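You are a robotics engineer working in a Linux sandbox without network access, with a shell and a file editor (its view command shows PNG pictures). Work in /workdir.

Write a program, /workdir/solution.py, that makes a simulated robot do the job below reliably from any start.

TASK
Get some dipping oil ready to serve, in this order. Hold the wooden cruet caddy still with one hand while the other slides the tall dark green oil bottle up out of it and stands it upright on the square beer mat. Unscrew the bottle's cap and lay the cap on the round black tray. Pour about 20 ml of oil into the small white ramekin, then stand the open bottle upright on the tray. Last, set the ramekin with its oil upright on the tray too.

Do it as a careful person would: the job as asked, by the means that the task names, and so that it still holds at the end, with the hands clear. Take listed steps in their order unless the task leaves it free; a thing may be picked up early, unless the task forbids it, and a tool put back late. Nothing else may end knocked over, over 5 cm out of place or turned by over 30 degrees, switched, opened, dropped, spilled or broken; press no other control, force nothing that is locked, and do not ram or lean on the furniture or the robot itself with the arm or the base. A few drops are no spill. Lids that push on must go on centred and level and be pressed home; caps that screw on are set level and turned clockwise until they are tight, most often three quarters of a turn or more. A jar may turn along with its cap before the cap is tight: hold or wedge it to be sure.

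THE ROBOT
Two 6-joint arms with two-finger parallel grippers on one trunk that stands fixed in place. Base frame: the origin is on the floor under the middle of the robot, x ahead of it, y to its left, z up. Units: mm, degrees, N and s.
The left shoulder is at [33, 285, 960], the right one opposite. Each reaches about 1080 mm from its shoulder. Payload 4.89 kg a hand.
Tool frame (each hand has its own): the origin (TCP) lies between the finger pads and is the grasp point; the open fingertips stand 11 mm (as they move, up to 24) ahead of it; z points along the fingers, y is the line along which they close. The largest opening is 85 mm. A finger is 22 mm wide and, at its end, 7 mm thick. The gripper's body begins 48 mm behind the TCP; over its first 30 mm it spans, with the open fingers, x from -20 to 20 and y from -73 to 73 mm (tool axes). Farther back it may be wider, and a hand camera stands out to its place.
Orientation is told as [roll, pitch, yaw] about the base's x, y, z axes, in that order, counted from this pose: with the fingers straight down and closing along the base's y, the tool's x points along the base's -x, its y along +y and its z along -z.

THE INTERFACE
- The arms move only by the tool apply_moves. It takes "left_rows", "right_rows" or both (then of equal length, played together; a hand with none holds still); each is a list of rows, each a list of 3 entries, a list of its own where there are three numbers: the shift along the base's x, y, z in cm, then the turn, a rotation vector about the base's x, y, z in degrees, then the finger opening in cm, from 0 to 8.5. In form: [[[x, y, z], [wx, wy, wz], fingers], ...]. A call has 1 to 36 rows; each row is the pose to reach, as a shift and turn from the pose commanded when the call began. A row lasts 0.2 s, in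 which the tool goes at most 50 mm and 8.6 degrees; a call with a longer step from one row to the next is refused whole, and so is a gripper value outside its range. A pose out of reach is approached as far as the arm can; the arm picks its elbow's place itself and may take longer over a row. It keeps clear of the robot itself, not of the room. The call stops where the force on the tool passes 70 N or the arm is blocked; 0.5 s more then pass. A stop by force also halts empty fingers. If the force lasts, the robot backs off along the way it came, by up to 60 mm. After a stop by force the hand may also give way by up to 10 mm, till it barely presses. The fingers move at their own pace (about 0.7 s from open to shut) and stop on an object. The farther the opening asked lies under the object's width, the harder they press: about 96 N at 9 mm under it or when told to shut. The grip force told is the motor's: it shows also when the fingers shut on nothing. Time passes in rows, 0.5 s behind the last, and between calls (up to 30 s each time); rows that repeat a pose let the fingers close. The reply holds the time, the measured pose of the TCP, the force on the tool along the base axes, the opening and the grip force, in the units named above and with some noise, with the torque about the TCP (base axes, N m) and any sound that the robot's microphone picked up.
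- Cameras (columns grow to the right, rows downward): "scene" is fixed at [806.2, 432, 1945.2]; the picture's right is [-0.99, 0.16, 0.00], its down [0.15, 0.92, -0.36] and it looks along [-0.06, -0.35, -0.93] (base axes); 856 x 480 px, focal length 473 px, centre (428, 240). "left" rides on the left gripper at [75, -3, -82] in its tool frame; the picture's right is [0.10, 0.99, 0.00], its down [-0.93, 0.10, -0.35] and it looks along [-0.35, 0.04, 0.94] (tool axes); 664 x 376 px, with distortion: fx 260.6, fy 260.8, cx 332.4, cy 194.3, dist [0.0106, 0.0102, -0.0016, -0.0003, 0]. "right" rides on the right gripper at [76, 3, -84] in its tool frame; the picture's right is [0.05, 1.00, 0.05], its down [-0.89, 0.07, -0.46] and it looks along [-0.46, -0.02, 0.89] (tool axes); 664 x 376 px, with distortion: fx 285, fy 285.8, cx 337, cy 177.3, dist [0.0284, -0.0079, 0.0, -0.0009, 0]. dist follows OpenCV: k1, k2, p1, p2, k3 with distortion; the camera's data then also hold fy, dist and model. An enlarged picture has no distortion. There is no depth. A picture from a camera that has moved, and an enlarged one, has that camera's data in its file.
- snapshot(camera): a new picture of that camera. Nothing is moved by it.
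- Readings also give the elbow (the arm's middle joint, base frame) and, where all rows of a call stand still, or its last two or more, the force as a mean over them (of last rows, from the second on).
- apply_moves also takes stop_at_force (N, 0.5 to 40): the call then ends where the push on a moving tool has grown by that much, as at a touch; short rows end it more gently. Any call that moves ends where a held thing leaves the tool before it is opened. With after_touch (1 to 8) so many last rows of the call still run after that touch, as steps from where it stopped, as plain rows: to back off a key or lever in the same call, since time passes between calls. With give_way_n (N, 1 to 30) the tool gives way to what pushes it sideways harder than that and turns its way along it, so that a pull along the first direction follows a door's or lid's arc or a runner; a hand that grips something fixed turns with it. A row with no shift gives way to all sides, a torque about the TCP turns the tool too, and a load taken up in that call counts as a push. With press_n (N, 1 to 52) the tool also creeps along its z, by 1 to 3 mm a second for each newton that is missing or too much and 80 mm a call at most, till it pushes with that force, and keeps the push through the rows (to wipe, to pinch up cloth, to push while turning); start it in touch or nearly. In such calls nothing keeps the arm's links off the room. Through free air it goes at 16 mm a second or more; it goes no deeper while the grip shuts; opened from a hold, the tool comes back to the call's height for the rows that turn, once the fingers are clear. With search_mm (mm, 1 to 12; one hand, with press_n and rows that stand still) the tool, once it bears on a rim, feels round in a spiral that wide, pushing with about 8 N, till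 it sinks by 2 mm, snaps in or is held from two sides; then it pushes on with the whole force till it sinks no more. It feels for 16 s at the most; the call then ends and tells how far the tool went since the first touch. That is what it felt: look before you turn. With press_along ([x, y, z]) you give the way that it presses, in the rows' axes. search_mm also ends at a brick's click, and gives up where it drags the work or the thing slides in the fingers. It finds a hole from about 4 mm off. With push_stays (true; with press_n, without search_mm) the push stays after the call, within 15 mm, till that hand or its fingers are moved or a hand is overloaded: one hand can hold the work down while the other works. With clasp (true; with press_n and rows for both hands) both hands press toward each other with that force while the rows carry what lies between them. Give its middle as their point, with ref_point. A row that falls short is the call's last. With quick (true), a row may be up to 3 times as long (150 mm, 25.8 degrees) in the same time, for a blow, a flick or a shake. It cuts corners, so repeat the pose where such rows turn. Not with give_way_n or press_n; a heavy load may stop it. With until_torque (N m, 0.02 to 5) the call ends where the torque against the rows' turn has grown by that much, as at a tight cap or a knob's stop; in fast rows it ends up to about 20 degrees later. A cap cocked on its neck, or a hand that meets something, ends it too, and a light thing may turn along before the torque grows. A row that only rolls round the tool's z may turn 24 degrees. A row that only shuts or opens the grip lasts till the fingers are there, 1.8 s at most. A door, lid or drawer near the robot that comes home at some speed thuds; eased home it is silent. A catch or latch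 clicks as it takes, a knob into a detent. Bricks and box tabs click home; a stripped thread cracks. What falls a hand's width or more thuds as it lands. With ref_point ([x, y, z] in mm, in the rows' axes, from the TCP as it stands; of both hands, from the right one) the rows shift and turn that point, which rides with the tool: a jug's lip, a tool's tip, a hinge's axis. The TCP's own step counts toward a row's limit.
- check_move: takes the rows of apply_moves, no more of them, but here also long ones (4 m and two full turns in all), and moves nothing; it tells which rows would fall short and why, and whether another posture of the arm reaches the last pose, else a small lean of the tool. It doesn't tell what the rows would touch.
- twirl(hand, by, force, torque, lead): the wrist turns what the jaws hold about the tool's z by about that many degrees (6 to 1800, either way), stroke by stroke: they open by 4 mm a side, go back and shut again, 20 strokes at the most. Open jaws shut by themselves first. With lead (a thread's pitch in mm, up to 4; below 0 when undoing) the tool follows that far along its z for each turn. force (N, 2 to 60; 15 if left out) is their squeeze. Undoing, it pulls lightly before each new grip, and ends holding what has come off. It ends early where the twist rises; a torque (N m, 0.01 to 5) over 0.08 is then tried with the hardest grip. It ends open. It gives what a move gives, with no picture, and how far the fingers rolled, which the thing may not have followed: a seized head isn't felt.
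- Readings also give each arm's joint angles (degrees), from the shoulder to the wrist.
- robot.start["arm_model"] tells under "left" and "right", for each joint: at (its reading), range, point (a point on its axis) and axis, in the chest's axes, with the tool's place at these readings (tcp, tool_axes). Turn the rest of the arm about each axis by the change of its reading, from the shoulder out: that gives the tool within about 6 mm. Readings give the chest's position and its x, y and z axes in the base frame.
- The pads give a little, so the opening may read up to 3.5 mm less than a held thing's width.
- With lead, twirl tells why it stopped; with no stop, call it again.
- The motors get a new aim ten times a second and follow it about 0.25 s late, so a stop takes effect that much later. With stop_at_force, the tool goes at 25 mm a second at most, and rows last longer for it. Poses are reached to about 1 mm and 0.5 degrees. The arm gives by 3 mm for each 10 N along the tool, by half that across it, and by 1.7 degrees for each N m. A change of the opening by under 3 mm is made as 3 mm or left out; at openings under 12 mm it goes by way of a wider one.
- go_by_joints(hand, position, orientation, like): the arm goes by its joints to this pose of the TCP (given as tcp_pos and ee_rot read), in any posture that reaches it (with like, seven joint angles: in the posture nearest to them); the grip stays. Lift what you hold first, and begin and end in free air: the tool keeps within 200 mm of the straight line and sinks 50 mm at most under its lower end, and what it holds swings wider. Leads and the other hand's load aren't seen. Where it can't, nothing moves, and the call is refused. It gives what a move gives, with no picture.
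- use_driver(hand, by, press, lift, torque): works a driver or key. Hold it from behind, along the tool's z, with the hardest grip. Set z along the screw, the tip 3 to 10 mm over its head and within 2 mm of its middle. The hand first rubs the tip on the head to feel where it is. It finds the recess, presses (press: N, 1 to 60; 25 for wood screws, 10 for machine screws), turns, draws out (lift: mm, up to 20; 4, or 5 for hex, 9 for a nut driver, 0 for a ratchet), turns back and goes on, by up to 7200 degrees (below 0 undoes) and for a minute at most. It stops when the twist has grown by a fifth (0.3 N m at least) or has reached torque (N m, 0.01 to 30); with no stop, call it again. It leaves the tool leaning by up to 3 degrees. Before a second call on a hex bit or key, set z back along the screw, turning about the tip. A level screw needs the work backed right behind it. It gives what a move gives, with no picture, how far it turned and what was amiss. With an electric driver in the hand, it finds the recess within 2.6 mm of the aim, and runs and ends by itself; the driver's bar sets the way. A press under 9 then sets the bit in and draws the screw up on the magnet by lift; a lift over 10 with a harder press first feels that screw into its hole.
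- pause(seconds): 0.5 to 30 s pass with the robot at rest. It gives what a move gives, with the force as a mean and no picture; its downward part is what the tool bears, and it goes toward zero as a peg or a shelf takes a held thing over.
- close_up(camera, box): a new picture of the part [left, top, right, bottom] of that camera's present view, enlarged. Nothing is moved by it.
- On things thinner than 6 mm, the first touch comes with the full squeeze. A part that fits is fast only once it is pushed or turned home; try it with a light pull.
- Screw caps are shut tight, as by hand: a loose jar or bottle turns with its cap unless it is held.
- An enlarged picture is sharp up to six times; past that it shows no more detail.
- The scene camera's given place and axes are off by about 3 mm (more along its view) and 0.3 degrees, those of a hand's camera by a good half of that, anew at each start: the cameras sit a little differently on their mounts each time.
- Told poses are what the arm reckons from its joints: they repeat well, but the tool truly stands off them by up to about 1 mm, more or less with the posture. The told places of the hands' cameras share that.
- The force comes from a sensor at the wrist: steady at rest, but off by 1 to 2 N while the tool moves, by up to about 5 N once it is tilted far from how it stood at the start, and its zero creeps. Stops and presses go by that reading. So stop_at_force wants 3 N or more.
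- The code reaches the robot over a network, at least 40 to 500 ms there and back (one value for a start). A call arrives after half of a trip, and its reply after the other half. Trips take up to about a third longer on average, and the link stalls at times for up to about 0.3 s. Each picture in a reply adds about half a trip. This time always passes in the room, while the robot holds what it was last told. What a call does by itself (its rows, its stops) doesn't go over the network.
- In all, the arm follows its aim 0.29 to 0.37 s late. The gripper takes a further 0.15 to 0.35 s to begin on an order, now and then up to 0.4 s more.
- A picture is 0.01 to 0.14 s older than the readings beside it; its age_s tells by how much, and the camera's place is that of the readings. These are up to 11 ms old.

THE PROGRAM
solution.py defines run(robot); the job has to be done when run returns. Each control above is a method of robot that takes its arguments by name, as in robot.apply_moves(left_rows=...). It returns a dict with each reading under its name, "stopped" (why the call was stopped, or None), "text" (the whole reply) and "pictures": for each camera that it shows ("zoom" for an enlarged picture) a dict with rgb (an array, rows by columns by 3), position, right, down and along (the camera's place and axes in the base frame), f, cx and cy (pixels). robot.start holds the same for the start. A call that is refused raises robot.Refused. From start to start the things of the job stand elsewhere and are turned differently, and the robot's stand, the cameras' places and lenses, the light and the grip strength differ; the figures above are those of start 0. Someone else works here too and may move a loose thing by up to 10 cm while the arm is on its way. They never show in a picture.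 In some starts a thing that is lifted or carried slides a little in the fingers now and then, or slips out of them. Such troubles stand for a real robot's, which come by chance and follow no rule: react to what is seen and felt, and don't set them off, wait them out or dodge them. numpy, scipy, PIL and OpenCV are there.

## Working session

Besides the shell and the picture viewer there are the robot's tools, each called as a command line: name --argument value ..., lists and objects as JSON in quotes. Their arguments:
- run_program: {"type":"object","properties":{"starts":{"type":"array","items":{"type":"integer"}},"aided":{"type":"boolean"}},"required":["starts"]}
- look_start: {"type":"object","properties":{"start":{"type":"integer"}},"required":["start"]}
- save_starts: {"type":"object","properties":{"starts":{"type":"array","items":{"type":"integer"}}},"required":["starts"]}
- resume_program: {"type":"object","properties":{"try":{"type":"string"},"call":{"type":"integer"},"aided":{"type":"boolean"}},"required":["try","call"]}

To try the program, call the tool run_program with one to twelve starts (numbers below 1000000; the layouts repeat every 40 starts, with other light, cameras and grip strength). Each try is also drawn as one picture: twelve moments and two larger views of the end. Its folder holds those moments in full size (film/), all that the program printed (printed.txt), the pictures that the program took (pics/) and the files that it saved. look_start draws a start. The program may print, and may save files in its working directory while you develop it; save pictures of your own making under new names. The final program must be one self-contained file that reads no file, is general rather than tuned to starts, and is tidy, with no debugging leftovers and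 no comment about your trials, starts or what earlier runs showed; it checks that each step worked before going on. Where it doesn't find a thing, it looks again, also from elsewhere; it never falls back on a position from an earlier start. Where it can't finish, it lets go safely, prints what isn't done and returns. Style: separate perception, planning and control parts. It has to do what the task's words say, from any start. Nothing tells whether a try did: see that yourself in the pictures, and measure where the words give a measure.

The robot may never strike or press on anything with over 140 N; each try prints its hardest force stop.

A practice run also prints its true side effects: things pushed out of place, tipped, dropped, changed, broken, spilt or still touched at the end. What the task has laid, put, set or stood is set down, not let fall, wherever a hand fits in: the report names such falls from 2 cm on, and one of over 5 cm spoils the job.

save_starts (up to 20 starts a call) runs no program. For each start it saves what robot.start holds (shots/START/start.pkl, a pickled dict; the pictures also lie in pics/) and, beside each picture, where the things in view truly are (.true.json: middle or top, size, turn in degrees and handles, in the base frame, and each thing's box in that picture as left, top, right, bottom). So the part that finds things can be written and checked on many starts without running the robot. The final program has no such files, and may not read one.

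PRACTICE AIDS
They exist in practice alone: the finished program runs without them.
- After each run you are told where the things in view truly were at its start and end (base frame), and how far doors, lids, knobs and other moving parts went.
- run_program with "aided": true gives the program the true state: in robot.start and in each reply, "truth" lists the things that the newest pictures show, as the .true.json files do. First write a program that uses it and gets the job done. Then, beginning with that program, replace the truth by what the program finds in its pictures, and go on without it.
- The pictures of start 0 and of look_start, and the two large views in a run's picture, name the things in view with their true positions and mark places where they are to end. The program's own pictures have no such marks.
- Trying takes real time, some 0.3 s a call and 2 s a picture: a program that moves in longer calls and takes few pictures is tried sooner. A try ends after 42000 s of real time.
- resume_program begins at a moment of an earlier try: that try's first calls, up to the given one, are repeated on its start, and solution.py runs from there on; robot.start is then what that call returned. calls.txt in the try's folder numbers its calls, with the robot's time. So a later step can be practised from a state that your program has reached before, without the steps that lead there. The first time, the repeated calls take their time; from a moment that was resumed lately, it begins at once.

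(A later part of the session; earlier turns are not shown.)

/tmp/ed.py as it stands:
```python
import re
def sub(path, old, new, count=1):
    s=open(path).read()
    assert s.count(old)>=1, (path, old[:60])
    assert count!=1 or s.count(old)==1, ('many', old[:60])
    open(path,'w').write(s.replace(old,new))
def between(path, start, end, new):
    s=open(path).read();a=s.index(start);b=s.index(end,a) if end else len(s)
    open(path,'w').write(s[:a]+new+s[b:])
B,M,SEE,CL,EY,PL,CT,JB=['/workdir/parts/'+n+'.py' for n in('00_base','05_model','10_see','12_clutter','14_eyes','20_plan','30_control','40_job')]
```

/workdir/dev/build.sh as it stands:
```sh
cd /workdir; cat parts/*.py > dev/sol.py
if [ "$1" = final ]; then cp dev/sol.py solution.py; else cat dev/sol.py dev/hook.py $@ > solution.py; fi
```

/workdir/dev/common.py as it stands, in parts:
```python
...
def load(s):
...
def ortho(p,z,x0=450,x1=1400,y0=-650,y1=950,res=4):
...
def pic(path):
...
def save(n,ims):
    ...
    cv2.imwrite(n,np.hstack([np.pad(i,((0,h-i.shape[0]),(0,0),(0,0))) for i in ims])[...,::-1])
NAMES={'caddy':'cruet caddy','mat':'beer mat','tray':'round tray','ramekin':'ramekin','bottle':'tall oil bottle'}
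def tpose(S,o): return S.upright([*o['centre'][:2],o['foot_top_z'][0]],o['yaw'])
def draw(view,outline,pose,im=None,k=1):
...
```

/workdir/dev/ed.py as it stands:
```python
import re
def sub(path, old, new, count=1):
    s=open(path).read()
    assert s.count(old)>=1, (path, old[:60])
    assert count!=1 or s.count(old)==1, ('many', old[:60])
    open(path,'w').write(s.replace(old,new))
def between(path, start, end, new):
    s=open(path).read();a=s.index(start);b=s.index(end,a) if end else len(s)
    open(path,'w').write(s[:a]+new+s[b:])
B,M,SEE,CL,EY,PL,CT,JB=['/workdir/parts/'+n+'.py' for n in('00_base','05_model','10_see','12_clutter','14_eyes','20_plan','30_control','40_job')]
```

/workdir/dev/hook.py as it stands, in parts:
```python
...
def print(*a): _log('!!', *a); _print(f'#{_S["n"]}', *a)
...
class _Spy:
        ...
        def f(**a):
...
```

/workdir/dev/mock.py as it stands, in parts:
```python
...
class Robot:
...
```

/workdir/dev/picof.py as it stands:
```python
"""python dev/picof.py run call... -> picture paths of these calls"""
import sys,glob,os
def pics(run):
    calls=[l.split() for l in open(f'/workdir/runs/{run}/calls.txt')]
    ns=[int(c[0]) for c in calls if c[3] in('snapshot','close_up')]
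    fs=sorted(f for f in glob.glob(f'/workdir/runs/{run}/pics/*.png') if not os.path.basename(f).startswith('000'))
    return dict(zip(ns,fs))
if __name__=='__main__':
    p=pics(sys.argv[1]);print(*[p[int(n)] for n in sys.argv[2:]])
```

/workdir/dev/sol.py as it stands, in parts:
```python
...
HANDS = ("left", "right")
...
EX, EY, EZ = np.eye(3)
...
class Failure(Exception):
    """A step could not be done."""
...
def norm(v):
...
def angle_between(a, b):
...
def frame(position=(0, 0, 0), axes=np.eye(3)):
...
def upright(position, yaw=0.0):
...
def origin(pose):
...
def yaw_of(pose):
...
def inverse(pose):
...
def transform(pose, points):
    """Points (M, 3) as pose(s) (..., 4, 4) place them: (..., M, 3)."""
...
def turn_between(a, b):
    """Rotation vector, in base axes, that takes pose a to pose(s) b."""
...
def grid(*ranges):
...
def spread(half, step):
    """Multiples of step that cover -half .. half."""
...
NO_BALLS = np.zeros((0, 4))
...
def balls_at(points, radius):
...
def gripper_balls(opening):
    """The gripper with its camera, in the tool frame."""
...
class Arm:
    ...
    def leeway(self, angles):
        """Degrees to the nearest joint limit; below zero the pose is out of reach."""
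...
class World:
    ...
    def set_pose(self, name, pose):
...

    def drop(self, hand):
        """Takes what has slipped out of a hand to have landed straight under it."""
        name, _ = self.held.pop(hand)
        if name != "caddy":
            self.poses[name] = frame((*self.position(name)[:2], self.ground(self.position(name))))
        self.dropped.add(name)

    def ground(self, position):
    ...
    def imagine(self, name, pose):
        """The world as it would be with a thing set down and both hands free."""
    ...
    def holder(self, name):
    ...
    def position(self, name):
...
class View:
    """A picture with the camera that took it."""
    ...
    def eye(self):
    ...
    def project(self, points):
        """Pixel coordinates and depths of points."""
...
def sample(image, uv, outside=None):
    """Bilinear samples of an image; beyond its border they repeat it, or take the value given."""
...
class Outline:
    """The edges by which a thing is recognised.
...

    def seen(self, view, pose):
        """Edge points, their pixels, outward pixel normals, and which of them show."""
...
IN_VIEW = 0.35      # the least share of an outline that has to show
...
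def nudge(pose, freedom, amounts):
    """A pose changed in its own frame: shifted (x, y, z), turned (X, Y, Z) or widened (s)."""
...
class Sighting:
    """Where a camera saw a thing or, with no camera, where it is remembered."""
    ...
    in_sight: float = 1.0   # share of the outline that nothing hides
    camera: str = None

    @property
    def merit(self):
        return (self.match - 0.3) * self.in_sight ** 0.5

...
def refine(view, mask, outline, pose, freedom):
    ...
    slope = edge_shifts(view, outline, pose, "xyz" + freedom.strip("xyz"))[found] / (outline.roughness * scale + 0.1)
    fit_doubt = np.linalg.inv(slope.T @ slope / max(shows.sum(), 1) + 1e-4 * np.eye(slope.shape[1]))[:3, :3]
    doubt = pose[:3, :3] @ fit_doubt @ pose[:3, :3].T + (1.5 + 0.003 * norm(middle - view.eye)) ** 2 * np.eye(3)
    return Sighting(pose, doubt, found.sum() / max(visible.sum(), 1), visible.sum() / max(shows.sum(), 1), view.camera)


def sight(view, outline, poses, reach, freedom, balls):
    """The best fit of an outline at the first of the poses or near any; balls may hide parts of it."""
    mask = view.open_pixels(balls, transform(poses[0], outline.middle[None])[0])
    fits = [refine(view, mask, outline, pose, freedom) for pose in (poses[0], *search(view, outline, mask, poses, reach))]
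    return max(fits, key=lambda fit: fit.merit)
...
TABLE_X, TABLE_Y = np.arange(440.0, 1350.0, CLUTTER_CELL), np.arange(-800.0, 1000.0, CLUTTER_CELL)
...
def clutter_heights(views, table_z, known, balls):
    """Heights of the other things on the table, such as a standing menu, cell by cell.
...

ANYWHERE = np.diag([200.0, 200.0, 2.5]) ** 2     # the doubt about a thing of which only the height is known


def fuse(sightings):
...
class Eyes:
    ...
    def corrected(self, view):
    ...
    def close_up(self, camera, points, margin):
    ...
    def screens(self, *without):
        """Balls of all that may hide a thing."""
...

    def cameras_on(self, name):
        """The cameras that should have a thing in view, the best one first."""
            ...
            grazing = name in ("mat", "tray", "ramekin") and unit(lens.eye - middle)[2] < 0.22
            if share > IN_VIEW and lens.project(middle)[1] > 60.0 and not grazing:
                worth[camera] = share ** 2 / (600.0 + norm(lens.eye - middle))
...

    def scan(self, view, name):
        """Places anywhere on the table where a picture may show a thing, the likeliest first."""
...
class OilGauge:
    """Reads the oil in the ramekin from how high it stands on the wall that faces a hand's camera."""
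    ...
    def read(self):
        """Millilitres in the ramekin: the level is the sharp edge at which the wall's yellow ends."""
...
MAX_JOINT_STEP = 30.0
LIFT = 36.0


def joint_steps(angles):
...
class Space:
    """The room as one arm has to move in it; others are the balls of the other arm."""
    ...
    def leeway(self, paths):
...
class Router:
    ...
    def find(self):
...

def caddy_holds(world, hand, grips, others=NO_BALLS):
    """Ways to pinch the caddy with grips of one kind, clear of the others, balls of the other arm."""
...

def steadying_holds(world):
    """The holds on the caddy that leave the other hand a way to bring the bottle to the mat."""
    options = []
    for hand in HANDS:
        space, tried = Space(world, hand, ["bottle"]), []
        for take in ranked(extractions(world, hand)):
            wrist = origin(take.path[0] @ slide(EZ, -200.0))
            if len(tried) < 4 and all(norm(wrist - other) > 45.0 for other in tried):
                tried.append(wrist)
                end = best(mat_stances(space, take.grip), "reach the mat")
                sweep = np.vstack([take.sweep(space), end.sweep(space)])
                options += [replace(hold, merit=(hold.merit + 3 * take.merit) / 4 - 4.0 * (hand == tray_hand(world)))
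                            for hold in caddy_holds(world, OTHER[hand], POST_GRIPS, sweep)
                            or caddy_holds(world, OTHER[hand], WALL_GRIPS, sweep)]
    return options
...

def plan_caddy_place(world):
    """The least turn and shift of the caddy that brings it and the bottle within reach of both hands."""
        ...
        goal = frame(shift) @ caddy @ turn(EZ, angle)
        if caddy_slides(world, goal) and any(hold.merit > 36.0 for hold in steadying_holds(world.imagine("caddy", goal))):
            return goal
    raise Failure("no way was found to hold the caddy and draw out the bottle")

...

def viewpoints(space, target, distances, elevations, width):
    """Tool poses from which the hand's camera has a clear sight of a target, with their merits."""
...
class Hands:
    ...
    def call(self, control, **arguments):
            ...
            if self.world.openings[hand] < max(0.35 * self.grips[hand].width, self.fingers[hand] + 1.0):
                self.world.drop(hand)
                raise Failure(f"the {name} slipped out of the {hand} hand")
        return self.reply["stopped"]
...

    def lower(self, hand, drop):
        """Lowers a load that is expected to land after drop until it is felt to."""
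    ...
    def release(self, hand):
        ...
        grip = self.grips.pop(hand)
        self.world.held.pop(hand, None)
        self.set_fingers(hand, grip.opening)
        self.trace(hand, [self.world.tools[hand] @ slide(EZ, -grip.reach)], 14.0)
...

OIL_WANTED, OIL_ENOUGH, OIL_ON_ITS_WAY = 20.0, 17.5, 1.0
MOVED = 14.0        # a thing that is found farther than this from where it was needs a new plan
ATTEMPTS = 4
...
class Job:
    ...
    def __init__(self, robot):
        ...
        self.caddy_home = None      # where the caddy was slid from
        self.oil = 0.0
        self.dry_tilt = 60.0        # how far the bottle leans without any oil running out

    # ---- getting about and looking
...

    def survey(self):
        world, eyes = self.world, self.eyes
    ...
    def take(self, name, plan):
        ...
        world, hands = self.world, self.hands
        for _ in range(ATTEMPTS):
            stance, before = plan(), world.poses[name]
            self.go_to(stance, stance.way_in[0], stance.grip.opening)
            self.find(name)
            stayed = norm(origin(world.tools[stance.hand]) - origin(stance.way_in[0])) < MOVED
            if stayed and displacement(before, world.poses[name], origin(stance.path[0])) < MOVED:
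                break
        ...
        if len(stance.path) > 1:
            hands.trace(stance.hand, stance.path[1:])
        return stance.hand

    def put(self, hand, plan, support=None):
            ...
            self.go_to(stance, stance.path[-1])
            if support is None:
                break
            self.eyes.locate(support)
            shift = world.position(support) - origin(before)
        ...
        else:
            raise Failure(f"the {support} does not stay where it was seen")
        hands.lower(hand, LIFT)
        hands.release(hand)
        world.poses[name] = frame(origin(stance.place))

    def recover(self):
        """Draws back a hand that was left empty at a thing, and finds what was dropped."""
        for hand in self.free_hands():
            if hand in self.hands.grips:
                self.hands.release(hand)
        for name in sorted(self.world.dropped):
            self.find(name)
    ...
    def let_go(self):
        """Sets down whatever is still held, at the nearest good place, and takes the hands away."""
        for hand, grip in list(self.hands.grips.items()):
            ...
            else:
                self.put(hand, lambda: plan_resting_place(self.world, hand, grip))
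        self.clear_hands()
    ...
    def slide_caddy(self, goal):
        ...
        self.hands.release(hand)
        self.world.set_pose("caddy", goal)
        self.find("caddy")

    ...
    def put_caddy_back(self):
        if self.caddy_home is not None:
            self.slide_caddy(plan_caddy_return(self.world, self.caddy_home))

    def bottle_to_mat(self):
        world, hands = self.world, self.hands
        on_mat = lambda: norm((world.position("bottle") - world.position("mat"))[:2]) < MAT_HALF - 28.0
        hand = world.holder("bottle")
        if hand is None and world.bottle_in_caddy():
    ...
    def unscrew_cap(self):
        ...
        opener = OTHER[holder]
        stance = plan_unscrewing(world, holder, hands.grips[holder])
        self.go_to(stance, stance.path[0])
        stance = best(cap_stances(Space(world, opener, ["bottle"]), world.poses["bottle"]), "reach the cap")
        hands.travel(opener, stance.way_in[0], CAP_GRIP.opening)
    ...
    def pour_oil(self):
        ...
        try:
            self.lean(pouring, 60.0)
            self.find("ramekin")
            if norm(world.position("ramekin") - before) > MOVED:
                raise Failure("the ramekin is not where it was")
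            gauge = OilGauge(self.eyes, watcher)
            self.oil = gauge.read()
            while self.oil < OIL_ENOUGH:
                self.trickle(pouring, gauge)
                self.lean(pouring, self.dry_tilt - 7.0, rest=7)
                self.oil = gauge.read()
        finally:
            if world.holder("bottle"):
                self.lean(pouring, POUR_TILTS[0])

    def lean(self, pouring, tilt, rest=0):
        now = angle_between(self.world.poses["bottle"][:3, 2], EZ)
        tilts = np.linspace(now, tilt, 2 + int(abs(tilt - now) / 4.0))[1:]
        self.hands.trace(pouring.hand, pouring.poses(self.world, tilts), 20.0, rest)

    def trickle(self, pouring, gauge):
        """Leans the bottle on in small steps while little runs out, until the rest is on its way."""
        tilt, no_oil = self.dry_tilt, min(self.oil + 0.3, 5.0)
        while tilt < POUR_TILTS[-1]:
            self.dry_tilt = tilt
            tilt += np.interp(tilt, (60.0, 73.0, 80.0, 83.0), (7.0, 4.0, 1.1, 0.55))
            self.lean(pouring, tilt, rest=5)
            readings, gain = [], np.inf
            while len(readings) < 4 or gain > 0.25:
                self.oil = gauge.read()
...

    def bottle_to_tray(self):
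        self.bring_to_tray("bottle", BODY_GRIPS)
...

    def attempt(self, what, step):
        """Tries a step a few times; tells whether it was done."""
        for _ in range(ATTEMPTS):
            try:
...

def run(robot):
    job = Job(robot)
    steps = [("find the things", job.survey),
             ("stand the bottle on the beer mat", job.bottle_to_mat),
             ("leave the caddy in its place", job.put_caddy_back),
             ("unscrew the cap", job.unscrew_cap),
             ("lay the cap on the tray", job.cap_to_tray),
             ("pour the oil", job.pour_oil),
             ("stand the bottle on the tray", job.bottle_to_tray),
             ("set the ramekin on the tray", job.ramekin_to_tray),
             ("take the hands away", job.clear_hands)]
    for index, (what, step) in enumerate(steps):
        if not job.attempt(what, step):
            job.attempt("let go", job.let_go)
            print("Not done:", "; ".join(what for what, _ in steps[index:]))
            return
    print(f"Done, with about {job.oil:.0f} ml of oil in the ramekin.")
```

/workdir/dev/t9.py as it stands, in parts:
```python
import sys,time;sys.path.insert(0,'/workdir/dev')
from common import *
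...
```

View /tmp/a.png

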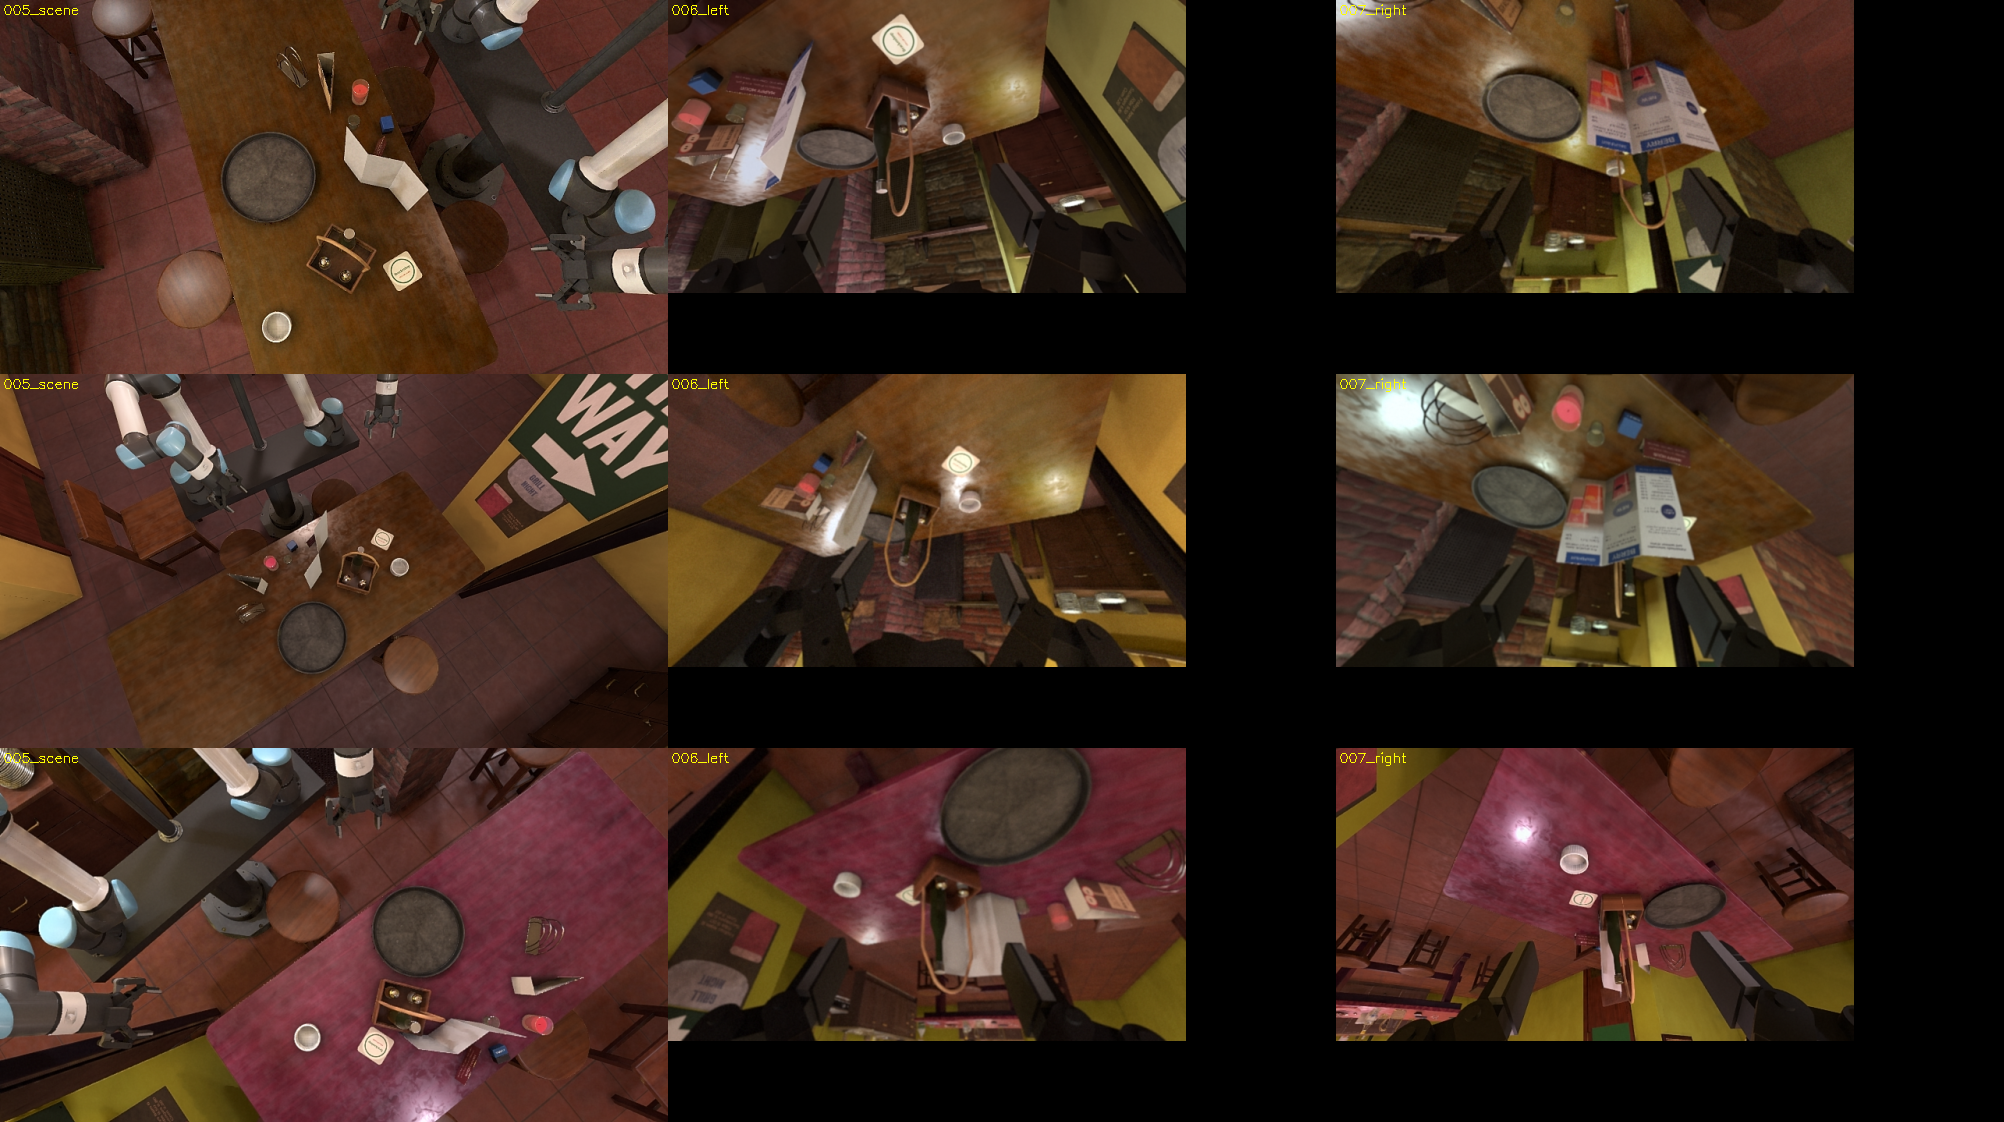

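```bash
cd /workdir && cat > /tmp/e1.py <<'EOF'
import sys;sys.path.insert(0,'/workdir/dev')
from ed import *
# ---- perception
sub(SEE,'''    camera: str = None

    @property
    def merit''','''    camera: str = None
    fit_doubt: np.ndarray = None    # covariance of all that was fitted, in the thing's own frame

    @property
    def merit''')
between(SEE,"    fit_doubt = np.linalg.inv(slope.T","\n\n\ndef sight(",'''    doubt = np.linalg.inv(slope.T @ slope / max(shows.sum(), 1) + 1e-4 * np.eye(slope.shape[1]))
    doubt[:3, :3] += (1.5 + 0.003 * norm(middle - view.eye)) ** 2 * np.eye(3)
    return Sighting(pose, pose[:3, :3] @ doubt[:3, :3] @ pose[:3, :3].T, found.sum() / max(visible.sum(), 1),
                    visible.sum() / max(shows.sum(), 1), view.camera, doubt)''')
sub(SEE,'''    def seen(self, view, pose):''','''    def about(self, point):
        """The same outline in a frame whose origin is that point."""
        return Outline((self.points - point, self.tangents, self.radii, self.kinds, self.facings),
                       roughness=self.roughness)

    def seen(self, view, pose):''')
sub(EY,'''of which only the height is known
''','''of which only the height is known
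SLIDING = np.array([6.0, 1.0, 12.0, 0.5, 4.0])   # how far a bottle may shift (x, y, z) and turn (X, Y) in a grip
''')
sub(EY,'''    def scan(self, view, name):''','''    def bottle_slide(self, hand):
        """The pose to which the bottle has slid in a hand's fingers, or None if it has stayed put."""
        pivot = origin(self.world.held[hand][1])[2] * EZ
        outline, pose = self.outline("bottle").about(pivot), self.world.poses["bottle"] @ frame(pivot)
        guesses = np.array([pose] + [nudge(pose, "zY", guess) for guess in grid(range(-20, 1, 5), spread(8.0, 2.0))])
        weight, pull = np.diag(SLIDING ** -2), np.zeros(5)
        for camera in self.cameras_on("bottle", 0.2):
            view = self.close_up(camera, transform(pose, outline.points), 55.0)
            found = sight(view, outline, guesses, 8.0, "xyzXY", self.screens("bottle"))
            if found.match > 0.6:
                change, trust = inverse(pose) @ found.pose, np.linalg.inv(found.fit_doubt)
                weight += trust
                pull += trust @ np.r_[origin(change), turn_between(np.eye(4), change)[:2]]
        x, _, z, _, angle = np.linalg.solve(weight, pull)
        slid = np.hypot(x, z) > 5.0 or abs(angle) > 1.5
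        return nudge(pose, "xzY", (x, z, angle)) @ frame(-pivot) if slid else None

    def scan(self, view, name):''')
sub(EY,"def cameras_on(self, name):","def cameras_on(self, name, least=IN_VIEW):")
sub(EY,"if share > IN_VIEW and","if share > least and")

# ---- planning
between(PL,"def caddy_holds(","def steadying_holds",'''def hold_merits(world, hand, grips, others=NO_BALLS, merits=0.0):
    """Adds to the merits of grips of one kind on the caddy; others are the balls of the other arm."""
    poses, alone = world.poses["caddy"] @ np.array([grip.pose for grip in grips]), Space(world, hand, others=NO_BALLS)
    merits = alone.rate(way_in(poses, grips[0].reach)[:, ::2], gripper_balls(grips[0].opening), 2 * merits)
    return Space(world, hand, ["caddy"], others).rate(poses[:, None], gripper_balls(grips[0].width), merits) / 2


def caddy_holds(world, hand, grips, others):
    return [Stance(merit, hand, grip, world.poses["caddy"] @ grip.pose[None])
            for merit, grip in zip(hold_merits(world, hand, grips, others), grips) if np.isfinite(merit)]


''')
between(PL,'''    options = []
    for hand in HANDS:
        space = Space(world, hand, ["caddy", *world''',"def plan_caddy_place",'''    options = []
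    for hand in HANDS:
        paths = track @ np.array([grip.pose for grip in WALL_GRIPS])[:, None]
        merits = np.where(Space(world, hand).leeway(paths) > 0, 0.0, -np.inf)
        for pose in track:
            merits = hold_merits(world.imagine("caddy", pose), hand, WALL_GRIPS, merits=merits)
        options += [Stance(merit, hand, grip, path)
                    for merit, grip, path in zip(merits, WALL_GRIPS, paths) if np.isfinite(merit)]
    return options


''')
between(PL,"        if caddy_slides(world, goal) and any(","    raise Failure(\"no way was found to hold the caddy",'''        slid = world.imagine("caddy", goal)
        if (caddy_slides(world, goal) and any(hold.merit > 36.0 for hold in steadying_holds(slid))
                and caddy_slides(slid.imagine("bottle", frame(mat_spots(world)[0])), caddy)):
            return goal
''')
sub(PL,'''def viewpoints(''','''class Dosing:
    """Plans the dashes in which the oil is poured: for each the bottle leans on briefly and comes back."""

    WANTED, ENOUGH = 20.0, 19.0     # ml
    FLOW = 4.5                      # ml a second that a dash should give
    YIELD = 22.0                    # ml that one more degree lets out of the bottle when it is about level
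    SWING = 7.0

    def __init__(self):
        self.oil, self.tilt = 0.0, 67.0

    @property
    def rows(self):
        """How many rows the next dash stays at its full lean."""
        return int(np.clip(0.7 * (self.WANTED - self.oil) / (self.FLOW * ROW_TIME) - 0.7, 1, 4))

    def dash(self):
        """The bottle's lean, row by row, with a rest in which the oil settles."""
        if self.tilt > POUR_TILTS[-1]:
            raise Failure("no more oil comes")
        return self.tilt - self.SWING * np.r_[0.65, 0.3, 0.1, [0.0] * self.rows, 0.2, 0.6, [1.0] * 10]

    def note(self, oil):
        """Sets the next lean by what the last dash gave."""
        dose = max(oil - self.oil, 0.0)
        flow = dose / ((self.rows + 0.7) * ROW_TIME)
        step = np.interp(self.tilt, (60.0, 73.0, 80.0, 83.0), (7.0, 5.0, 2.0, 1.1))
        self.tilt += step if oil < 0.3 else min((dose + 2.0 * (self.FLOW - flow)) / self.YIELD, 0.5) * step
        self.oil = oil


def viewpoints(''')
sub(PL,"LIFT = 36.0\n","LIFT = 36.0\nROW_TIME = 0.2\n")

# ---- control
sub(CT,'''    def lower(self, hand, drop):''','''    def note_slide(self, hand, pose):
        self.grips[hand] = replace(self.grips[hand], pose=inverse(pose) @ self.world.tools[hand])
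        self.hold(hand)

    def lower(self, hand, drop):''')
sub(CT,'''        self.world.held.pop(hand, None)
''','''        self.world.let_go(hand)
''')
sub(M,'''    def drop(self, hand):
        """Takes what has slipped out of a hand to have landed straight under it."""
        name, _ = self.held.pop(hand)
        if name != "caddy":
            self.poses[name] = frame((*self.position(name)[:2], self.ground(self.position(name))))
        self.dropped.add(name)
''','''    def let_go(self, hand):
        """Takes what a hand held to stand upright straight under where it was."""
        if hand in self.held:
            name, grip = self.held.pop(hand)
            pose = self.tools[hand] @ inverse(grip)
            height = self.table_z if name == "caddy" else self.ground(origin(pose))
            self.set_pose(name, upright((*origin(pose)[:2], height), yaw_of(pose)))
''')
sub(CT,'''                self.world.drop(hand)
''','''                self.world.let_go(hand)
                self.world.dropped.add(name)
''')

# ---- job
sub(JB,"OIL_WANTED, OIL_ENOUGH, OIL_ON_ITS_WAY = 20.0, 17.5, 1.0\n","")
sub(JB,'''        self.oil = 0.0
        self.dry_tilt = 60.0        # how far the bottle leans without any oil running out
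''','''        self.dosing = Dosing()
''')
sub(JB,'''    def survey(self):''','''    def has_slid(self, hand):
        """Tells whether a hand holds the bottle and that has slid in its fingers; the grip is then corrected."""
        pose = self.eyes.bottle_slide(hand) if self.world.holder("bottle") == hand else None
        if pose is not None:
            self.hands.note_slide(hand, pose)
        return pose is not None

    def survey(self):''')
sub(JB,'''            hands.trace(stance.hand, stance.path[1:])
        return stance.hand''','''            hands.trace(stance.hand, stance.path[1:])
            self.has_slid(stance.hand)
        return stance.hand''')
sub(JB,'''            if support is None:
                break
''','''            if self.has_slid(hand):
                continue
            if support is None:
                break
''')
sub(JB,'''            raise Failure(f"the {support} does not stay where it was seen")
        hands.lower(hand, LIFT)
        hands.release(hand)
        world.poses[name] = frame(origin(stance.place))
''','''            raise Failure(f"the {name} does not come to rest over its place")
        hands.lower(hand, LIFT)
        hands.release(hand)
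''')
sub(JB,'''        """Draws back a hand that was left empty at a thing, and finds what was dropped."""
        for hand in self.free_hands():
            if hand in self.hands.grips:
                self.hands.release(hand)
''','''        """Draws back a hand that was left empty or has no more need of the caddy, and finds what was dropped."""
        for hand, grip in list(self.hands.grips.items())[::-1]:
            if hand not in self.world.held or (grip.thing == "caddy" and not self.world.holder("bottle")):
                self.hands.release(hand)
''')
sub(JB,"plan_resting_place(self.world, hand, grip))","plan_resting_place(self.world, hand, self.hands.grips[hand]))")
sub(JB,'''        self.world.set_pose("caddy", goal)
''','')
sub(JB,'''            self.slide_caddy(plan_caddy_return(self.world, self.caddy_home))
''','''            self.slide_caddy(plan_caddy_return(self.world, self.caddy_home))
            change = inverse(self.caddy_home) @ self.world.poses["caddy"]
            if norm(origin(change)) > 30.0 or abs(yaw_of(change)) > 18.0:
                raise Failure("the caddy is not back in its place")
            self.caddy_home = None
''')
sub(JB,'''        stance = plan_unscrewing(world, holder, hands.grips[holder])
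        self.go_to(stance, stance.path[0])
''','''        for _ in range(ATTEMPTS):
            stance = plan_unscrewing(world, holder, hands.grips[holder])
            self.go_to(stance, stance.path[0])
            if not self.has_slid(holder):
                break
''')
between(JB,'''        try:
            self.lean(pouring, 60.0)''',"    def bottle_to_tray",'''        try:
            self.lean(pouring, 60.0)
            self.find("ramekin")
            if norm(world.position("ramekin") - before) > MOVED:
                raise Failure("the ramekin is not where it was")
            self.dose(pouring, OilGauge(self.eyes, watcher))
        finally:
            if world.holder("bottle"):
                self.lean(pouring, POUR_TILTS[0])

    def lean(self, pouring, tilt):
        now = angle_between(self.world.poses["bottle"][:3, 2], EZ)
        tilts = np.linspace(now, tilt, 2 + int(abs(tilt - now) / 4.0))[1:]
        self.hands.trace(pouring.hand, pouring.poses(self.world, tilts), 20.0)

    def dose(self, pouring, gauge):
        """Pours dash after dash until the ramekin holds enough."""
        dosing = self.dosing
        dosing.oil = gauge.read()
        self.lean(pouring, dosing.tilt - dosing.SWING)
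        while dosing.oil < dosing.ENOUGH:
            if self.has_slid(pouring.hand):
                dosing.tilt -= 1.0
                self.lean(pouring, dosing.tilt - dosing.SWING)
            self.hands.follow(pouring.hand, pouring.poses(self.world, dosing.dash()))
            dosing.note(gauge.read())

''')
between(JB,"def run(robot):",None,'''def run(robot):
    job = Job(robot)
    steps = [("find the things", job.survey),
             ("stand the bottle on the beer mat", job.bottle_to_mat),
             ("unscrew the cap", job.unscrew_cap),
             ("lay the cap on the tray", job.cap_to_tray),
             ("pour the oil", job.pour_oil),
             ("stand the bottle on the tray", job.bottle_to_tray),
             ("set the ramekin on the tray", job.ramekin_to_tray)]
    tidying = [("leave the caddy in its place", job.put_caddy_back), ("take the hands away", job.clear_hands)]
    while steps and job.attempt(*steps[0]):
        if steps.pop(0)[1] == job.bottle_to_mat:
            job.attempt(*tidying[0], tries=1)
    if steps:
        job.attempt("let go", job.let_go)
    undone = [what for what, _ in steps] + [what for what, step in tidying if not job.attempt(what, step)]
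    if undone:
        print("Not done:", "; ".join(undone))
    else:
        print(f"Done, with about {job.dosing.oil:.0f} ml of oil in the ramekin.")
''')
sub(JB,'''    def attempt(self, what, step):''','''    def attempt(self, what, step, tries=ATTEMPTS):''')
sub(JB,'''tells whether it was done."""
        for _ in range(ATTEMPTS):''','''tells whether it was done."""
        for _ in range(tries):''')
sub(JB,'''"""Sets down whatever is still held, at the nearest good place, and takes the hands away."""''','''"""Sets down whatever is still held, at the nearest good place."""''')
sub(JB,'''self.hands.grips[hand]))
        self.clear_hands()
''','''self.hands.grips[hand]))
''')
EOF
python /tmp/e1.py && cat dev/t9.py | head -20; cat runs/013_start44/calls.txt | head -22; cat runs/013_start44/pics/006_left.json; ls runs/013_start44
```

```text
import sys,time;sys.path.insert(0,'/workdir/dev')
from common import *
from picof import pics
import sol as S
np.set_printoptions(linewidth=250,precision=1,suppress=True)
ims=[]
for run,k,p in [('011_start0',30,[992,-4,749]),('011_start38',28,[1027,-196,746]),('011_start38',41,[750,-370,739]),('011_start13',31,[980,9,749]),('011_start13',54,[1011,-363,742]),('011_start13',162,[791,184,745])]:
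    d=pic(pics(run)[k][:-4]);v=S.View('x',d)
    ex=S.unit(np.cross(S.EZ,v.eye-p))
    im=plane(d,p,ex,S.EZ,(-40,40),(60,330),.3,0,1.5)
    for sg in(1,-1): cv2.polylines(im,[np.c_[(40+sg*S.BOTTLE_PROFILE[:,1])/.3,(330-S.BOTTLE_PROFILE[:,0])/.3].astype(np.int32)],False,(0,255,255),1)
    for z in range(80,330,20): cv2.putText(im,'-'+str(z),(0,int((330-z)/.3)+4),0,.35,(255,0,0))
    ims.append(im)
    O=S.bottle_outline(k<100,110. if k<35 else 0)
    f=S.refine([v],[np.ones(v.rgb.shape[:2],np.uint8)],O,S.frame(p),'xyz');print(S.origin(f.pose)-p,f.match,f.in_sight,v.eye-p)
    f=S.sight(v,O,S.frame(p)[None],16,'xyz',S.NO_BALLS);print('   ',S.origin(f.pose)-p,f.match,f.in_sight)
save('/tmp/a.png',ims)
1 0.2 s snapshot
2 4.8 s apply_moves
3 7.6 s apply_moves
4 8.0 s snapshot
5 8.5 s snapshot
6 9.1 s snapshot
7 10.1 s close_up
8 10.7 s close_up
9 11.3 s close_up
10 12.2 s close_up
11 12.8 s close_up
12 13.4 s close_up
13 14.8 s close_up
14 15.3 s close_up
15 15.9 s close_up
16 19.7 s close_up
17 20.3 s close_up
18 21.0 s close_up
19 21.9 s close_up
20 22.5 s close_up
21 26.9 s apply_moves
22 30.9 s apply_moves
{"position": [401.6, 420.0, 1264.1], "right": [0.5167, 0.8545, -0.0539], "down": [0.522, -0.2644, 0.8109], "along": [0.6787, -0.4471, -0.5827], "f": 290.2, "cx": 312.9, "cy": 191.2, "fy": 290.1, "dist": [0.0122, 0.0007, 0.0003, -0.0027, 0], "model": "radial", "age_s": 0.042}calls.txt
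clutter.npy
film
film.png
log.txt
pics
printed.txt
solution.py
```

save_starts --starts '[43,44,46,49,51,54,62,64,69,73,76]'

```text
shots/43: start.pkl, pics/000_scene.true.json, pics/000_right.true.json, pics/000_left.true.json
shots/44: start.pkl, pics/000_scene.true.json, pics/000_right.true.json, pics/000_left.true.json
shots/46: start.pkl, pics/000_scene.true.json, pics/000_right.true.json, pics/000_left.true.json
shots/49: start.pkl, pics/000_scene.true.json, pics/000_right.true.json, pics/000_left.true.json
shots/51: start.pkl, pics/000_scene.true.json, pics/000_right.true.json, pics/000_left.true.json
shots/54: start.pkl, pics/000_scene.true.json, pics/000_right.true.json, pics/000_left.true.json
shots/62: start.pkl, pics/000_scene.true.json, pics/000_right.true.json, pics/000_left.true.json
shots/64: start.pkl, pics/000_scene.true.json, pics/000_right.true.json, pics/000_left.true.json
shots/69: start.pkl, pics/000_scene.true.json, pics/000_right.true.json, pics/000_left.true.json
shots/73: start.pkl, pics/000_scene.true.json, pics/000_right.true.json, pics/000_left.true.json
shots/76: start.pkl, pics/000_scene.true.json, pics/000_right.true.json, pics/000_left.true.json
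```

```bash
cd /workdir && sh dev/build.sh && cat > dev/replay.py <<'EOF'
"""python dev/replay.py runs... : replays the survey on stored pictures, pickles (world, clutter args) to dev/cache/survey{start}.pkl"""
import sys;sys.path.insert(0,'/workdir/dev')
from mock import *
from picof import pics
for run in sys.argv[1:]:
    s=int(run.split('start')[1]);d,T=load(s);R=Robot(d);it=iter(pics(run).values())
    R.snapshot=lambda camera:{'pictures':{camera:pic(next(it)[:-4])}}
    R.close_up=lambda camera,box:{'pictures':{'zoom':pic(next(it)[:-4])}}
    ch=S.clutter_heights;A=[]
    S.clutter_heights=lambda *a:(A.append(a),ch(*a))[1]
    job=S.Job(R)
    try: job.survey()
    except S.Failure as e: print(e)
    S.clutter_heights=ch
    print(run,[np.round(S.norm((job.world.position(n)-T[NAMES[n]]['centre'])[:2]),1) for n in job.world.poses if NAMES[n] in T],{k:(v['centre'],v['pivot'],v['now']) for k,v in T.items() if 'menu' in k})
    pickle.dump((job.world,A[0]),open(f'/workdir/dev/cache/survey{s}.pkl','wb'))
EOF
export OMP_NUM_THREADS=1; (python dev/replay.py 013_start{43,44,46,49,51,54,7} > /tmp/r1.txt 2>&1 & python dev/replay.py 013_start{62,64,69,73,76} 011_start{0,13,38} > /tmp/r2.txt 2>&1; wait); cat /tmp/r1.txt /tmp/r2.txt | sed 's/np.float64//g'
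```

```text
013_start43 [(3.1), (3.1), (3.9), (3.1), (0.9)] {}
013_start44 [(1.7), (1.9), (6.1), (2.0), (1.4)] {}
013_start46 [(2.7), (2.9), (2.8), (2.6), (2.3)] {}
013_start49 [(3.0), (2.9), (4.0), (2.2), (1.8)] {'menu left panel': ([576.0, 87.0, 893.0], [588.0, 37.0, 747.0], 41.0)}
013_start51 [(5.4), (3.0), (4.3), (4.6), (4.2)] {}
013_start54 [(2.4), (3.0), (3.4), (4.1), (2.2)] {}
013_start7 [(1.6), (1.6), (1.3), (0.8), (2.7)] {}
013_start62 [(1.0), (1.6), (1.1), (1.2), (3.4)] {}
Traceback (most recent call last):
  File "/workdir/dev/replay.py", line 12, in <module>
    try: job.survey()
         ~~~~~~~~~~^^
  File "/workdir/dev/sol.py", line 1759, in survey
    groups[name] = eyes.discover(name, chain(views, elsewhere))
                   ~~~~~~~~~~~~~^^^^^^^^^^^^^^^^^^^^^^^^^^^^^^^
  File "/workdir/dev/sol.py", line 909, in discover
    group = self.locate(name, 30.0, 3)
  File "/workdir/dev/sol.py", line 864, in locate
    sightings += filter(None, [self.sighting(name, camera, reach)])
                               ~~~~~~~~~~~~~^^^^^^^^^^^^^^^^^^^^^
  File "/workdir/dev/sol.py", line 848, in sighting
    view = self.close_up(camera, transform(pose, outline.points), reach + 15.0)
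  File "/workdir/dev/sol.py", line 819, in close_up
    reply = self.robot.close_up(camera=camera, box=[int(edge) for edge in (*low, *high)])
  File "/workdir/dev/replay.py", line 8, in <lambda>
    R.close_up=lambda camera,box:{'pictures':{'zoom':pic(next(it)[:-4])}}
                                                         ~~~~^^^^
StopIteration
```

```bash
cd /workdir && python - <<'EOF'
import sys;sys.path.insert(0,'dev')
from ed import *
between('dev/replay.py',"    R.snapshot=","    ch=S",'''    P=[(f.split('_')[-1][:-4],pic(f[:-4])) for f in list(it)[:21]];snaps=P[:4];eye={c:p['position'] for c,p in snaps}
    R.snapshot=lambda camera:{'pictures':{camera:(snaps.pop(0)[1] if len(snaps)==4 else dict(snaps)[camera])}}
    def cu(camera,box):
        L=S.View(camera,dict(snaps)[camera])
        def cost(p):
            v=S.View(camera,p);c=(np.array([[0,0],v.size])-v.centre)/v.focal
            return np.abs(L.project(S.transform(v.pose,np.c_[c,[1,1]]*500))[0].mean(0)-np.reshape(box,(2,2)).mean(0)).sum()+10*S.norm(v.eye-L.eye)
        return {'pictures':{'zoom':min([p for c,p in P if c=='zoom'],key=cost)}}
    R.close_up=cu
''')
EOF
export OMP_NUM_THREADS=1; (python dev/replay.py 013_start{64,69,73,76} > /tmp/r1.txt 2>&1 & python dev/replay.py 011_start{0,13,38} > /tmp/r2.txt 2>&1; wait); cat /tmp/r1.txt /tmp/r2.txt | sed 's/np.float64//g'; head -12 runs/013_start64/log.txt | cut -c1-200; python - <<'EOF'
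import sys;sys.path.insert(0,'dev')
from common import *
for s in range(40):
    T=load(s)[1];print(s,[(k,v['centre'],v.get('pivot'),v.get('now')) for k,v in T.items() if k not in NAMES.values() and k not in('lid','salt shaker','pepper shaker')]) if any('menu' in k for k in T) else None
EOF
```

```text
the caddy is not to be seen
013_start64 [(2.0), (1.6), (5.0)] {}
Traceback (most recent call last):
  File "/workdir/dev/replay.py", line 23, in <module>
    pickle.dump((job.world,A[0]),open(f'/workdir/dev/cache/survey{s}.pkl','wb'))
                           ~^^^
IndexError: list index out of range
011_start0 [(6.5), (5.1), (6.9), (6.0), (6.1)] {}
011_start13 [(2.1), (1.4), (2.3), (2.7), (5.3)] {}
011_start38 [(4.4), (4.8), (7.1), (5.0), (3.8)] {}
== find the things
2 4.6 l travel 8 [ 499.9  417.6 1225. ] F [-0.6  0.5  0.5] M [-0.06, -0.01, -0.03] w 85.2   
3 7.1 r travel 9 [ 499.8 -222.6 1225. ] F [-0.4  1.   0.1] M [-0.17, -0.04, -0.05] w 85.2   
  see mat l#7:0.92/1.00 r#8:NONE s#9:1.00/1.00 2 [774.4 354.4 747.1] err [ 1.4  1.4 -0.1] sd [3.4 3.1 4. ]
  see ramekin l#10:0.97/1.00 r#11:NONE s#12:0.97/1.00 2 [959.3 338.9 747.4] err [1.3 0.9 0.4] sd [3.9 3.3 4. ]
  see tray r#13:0.81/1.00 s#14:1.00/1.00 l#15:NONE 2 [1048.1 -226.4  748. ] err [-4.9 -1.4  1.5] sd [5.1 4.1 5.3]
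  see caddy s#16:NONE l#17:NONE 0 [1289.  1009.   747.4] err [400.  893.    0.4] sd [200. 200.  10.]
  see caddy s#18:NONE l#19:NONE r#20:NONE 0 [1283.2  966.9  747.4] err [394.2 850.9   0.4] sd [200. 200.  10.]
  see caddy s#21:NONE l#22:NONE r#23:NONE 0 [1280.4  943.8  747.4] err [391.4 827.8   0.4] sd [200. 200.  10.]
  see caddy l#24:0.79/1.00 r#25:NONE s#26:0.72/1.00 2 [890.7 117.7 744.9] err [ 1.7  1.7 -2.1] sd [4.  3.7 4. ]
  see bottle l#27:0.91/1.00 r#28:0.71/1.00 2 [854.9 133.8 754.2] err [ 0.9  1.8 -0.3] sd [3.9 3.2 2.2]
table 746.7184783018048 scene err [-1.3  1.5 -7.5] clutter 33757 tray 338.6290628162497 [342.0, 342.0, 23.0] mat [ 1.5  1.4 -0.5] ramekin [ 1.5  0.9 -0.3] tray [-4.4 -1.4  0.2] caddy [ 1.4  1.8 -0.4] 
9 [('menu left panel', [576.0, 87.0, 893.0], [588.0, 37.0, 747.0], 41.0)]
24 [('menu left panel', [644.0, 47.0, 902.0], [674.0, 1.0, 747.0], 41.0), ('folding drinks menu', [726.0, -15.0, 902.0], None, None)]
```

```bash
cd /workdir && sed -i 's/list(it)\[:21\]/list(it)[:28]/' dev/replay.py; export OMP_NUM_THREADS=1; (python dev/replay.py 013_start{64,69} > /tmp/r1.txt 2>&1 & python dev/replay.py 013_start{73,76} > /tmp/r2.txt 2>&1; wait); cat /tmp/r1.txt /tmp/r2.txt | sed 's/np.float64//g'; python - <<'EOF'
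import sys;sys.path.insert(0,'dev')
from common import *
print(load(24)[1]['folding drinks menu'])
EOF
cat > dev/t12.py <<'EOF'
"""clutter maps from cached surveys -> /tmp/a.png; -w writes dev/cache/clutter{layout}.npy"""
import sys,time;sys.path.insert(0,'/workdir/dev')
from common import *
import sol as S
ims=[];a=[x for x in sys.argv[1:] if x!='-w'];res=2.6
for s in map(int,a):
    W,A=pickle.load(open(f'/workdir/dev/cache/survey{s}.pkl','rb'));t=time.time();H=S.clutter_heights(*A);v=A[0][0]
    X=S.grid(np.arange(1400,400,-res),np.arange(900,-600,-res),[W.table_z]).reshape(len(np.arange(1400,400,-res)),-1,3)
    im=(255*(S.sample(v.rgb,v.project(X)[0],0)/255)**.7).astype(np.uint8)
    for (i,j),h in np.ndenumerate(H):
        if h: cv2.circle(im,(int((900-S.TABLE_Y[j])/res),int((1400-S.TABLE_X[i])/res)),0 if h<250 else 1,(255,0,0) if h>250 else (255,160,0) if h>150 else (0,255,0) if h>80 else (0,160,255),-1)
    cv2.putText(im,f'{s} {time.time()-t:.1f}s',(3,14),0,.5,(255,255,255));ims.append(im)
    if '-w' in sys.argv:
        cells=S.grid(S.TABLE_X,S.TABLE_Y,[tpose(S,load(s%40)[1]['cruet caddy'])[2,3]]);h=H.ravel()
        np.save(f'/workdir/dev/cache/clutter{s%40}.npy',S.balls_at(np.vstack([cells[h>d]+(h[h>d,None]-d)*S.EZ for d in np.arange(0,S.CLUTTER_TOP,20.)]),S.GRAIN))
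while len(ims)%3: ims.append(0*ims[0])
cv2.imwrite('/tmp/a.png',np.vstack([np.hstack(ims[i:i+3]) for i in range(0,len(ims),3)])[...,::-1])
EOF
cat > dev/t13.py <<'EOF'
import sys,time;sys.path.insert(0,'/workdir/dev')
from common import *
import sol as S
ims=[]
for s in range(40):
    d,T=load(s);c=T['cruet caddy']['centre'];z=T['cruet caddy']['foot_top_z'][0];m=s in(9,24)
    x,y=(c[0]-170,c[1]-200) if m else (c[0]+170,c[1]+200)
    im=(255*(ortho(d['pictures']['scene'],z,x-330,x+330,y-380,y+380,3.05)/255)**.7).astype(np.uint8)[:216,:249].copy();cv2.putText(im,str(s),(3,14),0,.5,(255,255,255));ims.append(im)
cv2.imwrite('/tmp/b.png',np.vstack([np.hstack(ims[i:i+8]) for i in range(0,40,8)])[...,::-1])
EOF
python dev/t13.py
```

```text
013_start64 [(2.1), (1.8), (4.5), (2.1), (2.0)] {}
013_start69 [(2.4), (1.7), (6.1), (4.6), (3.0)] {}
013_start73 [(1.5), (2.6), (3.4), (2.0), (1.6)] {}
013_start76 [(4.6), (0.6), (7.1), (1.4), (1.4)] {}
{'name': 'folding drinks menu', 'centre': [726.0, -15.0, 902.0], 'size': [108.0, 2.0, 310.0], 'yaw': -17.0, 'tilt': 0, 'foot_top_z': [747.0, 1057.0], 'box': [405, 186, 411, 242]}
```

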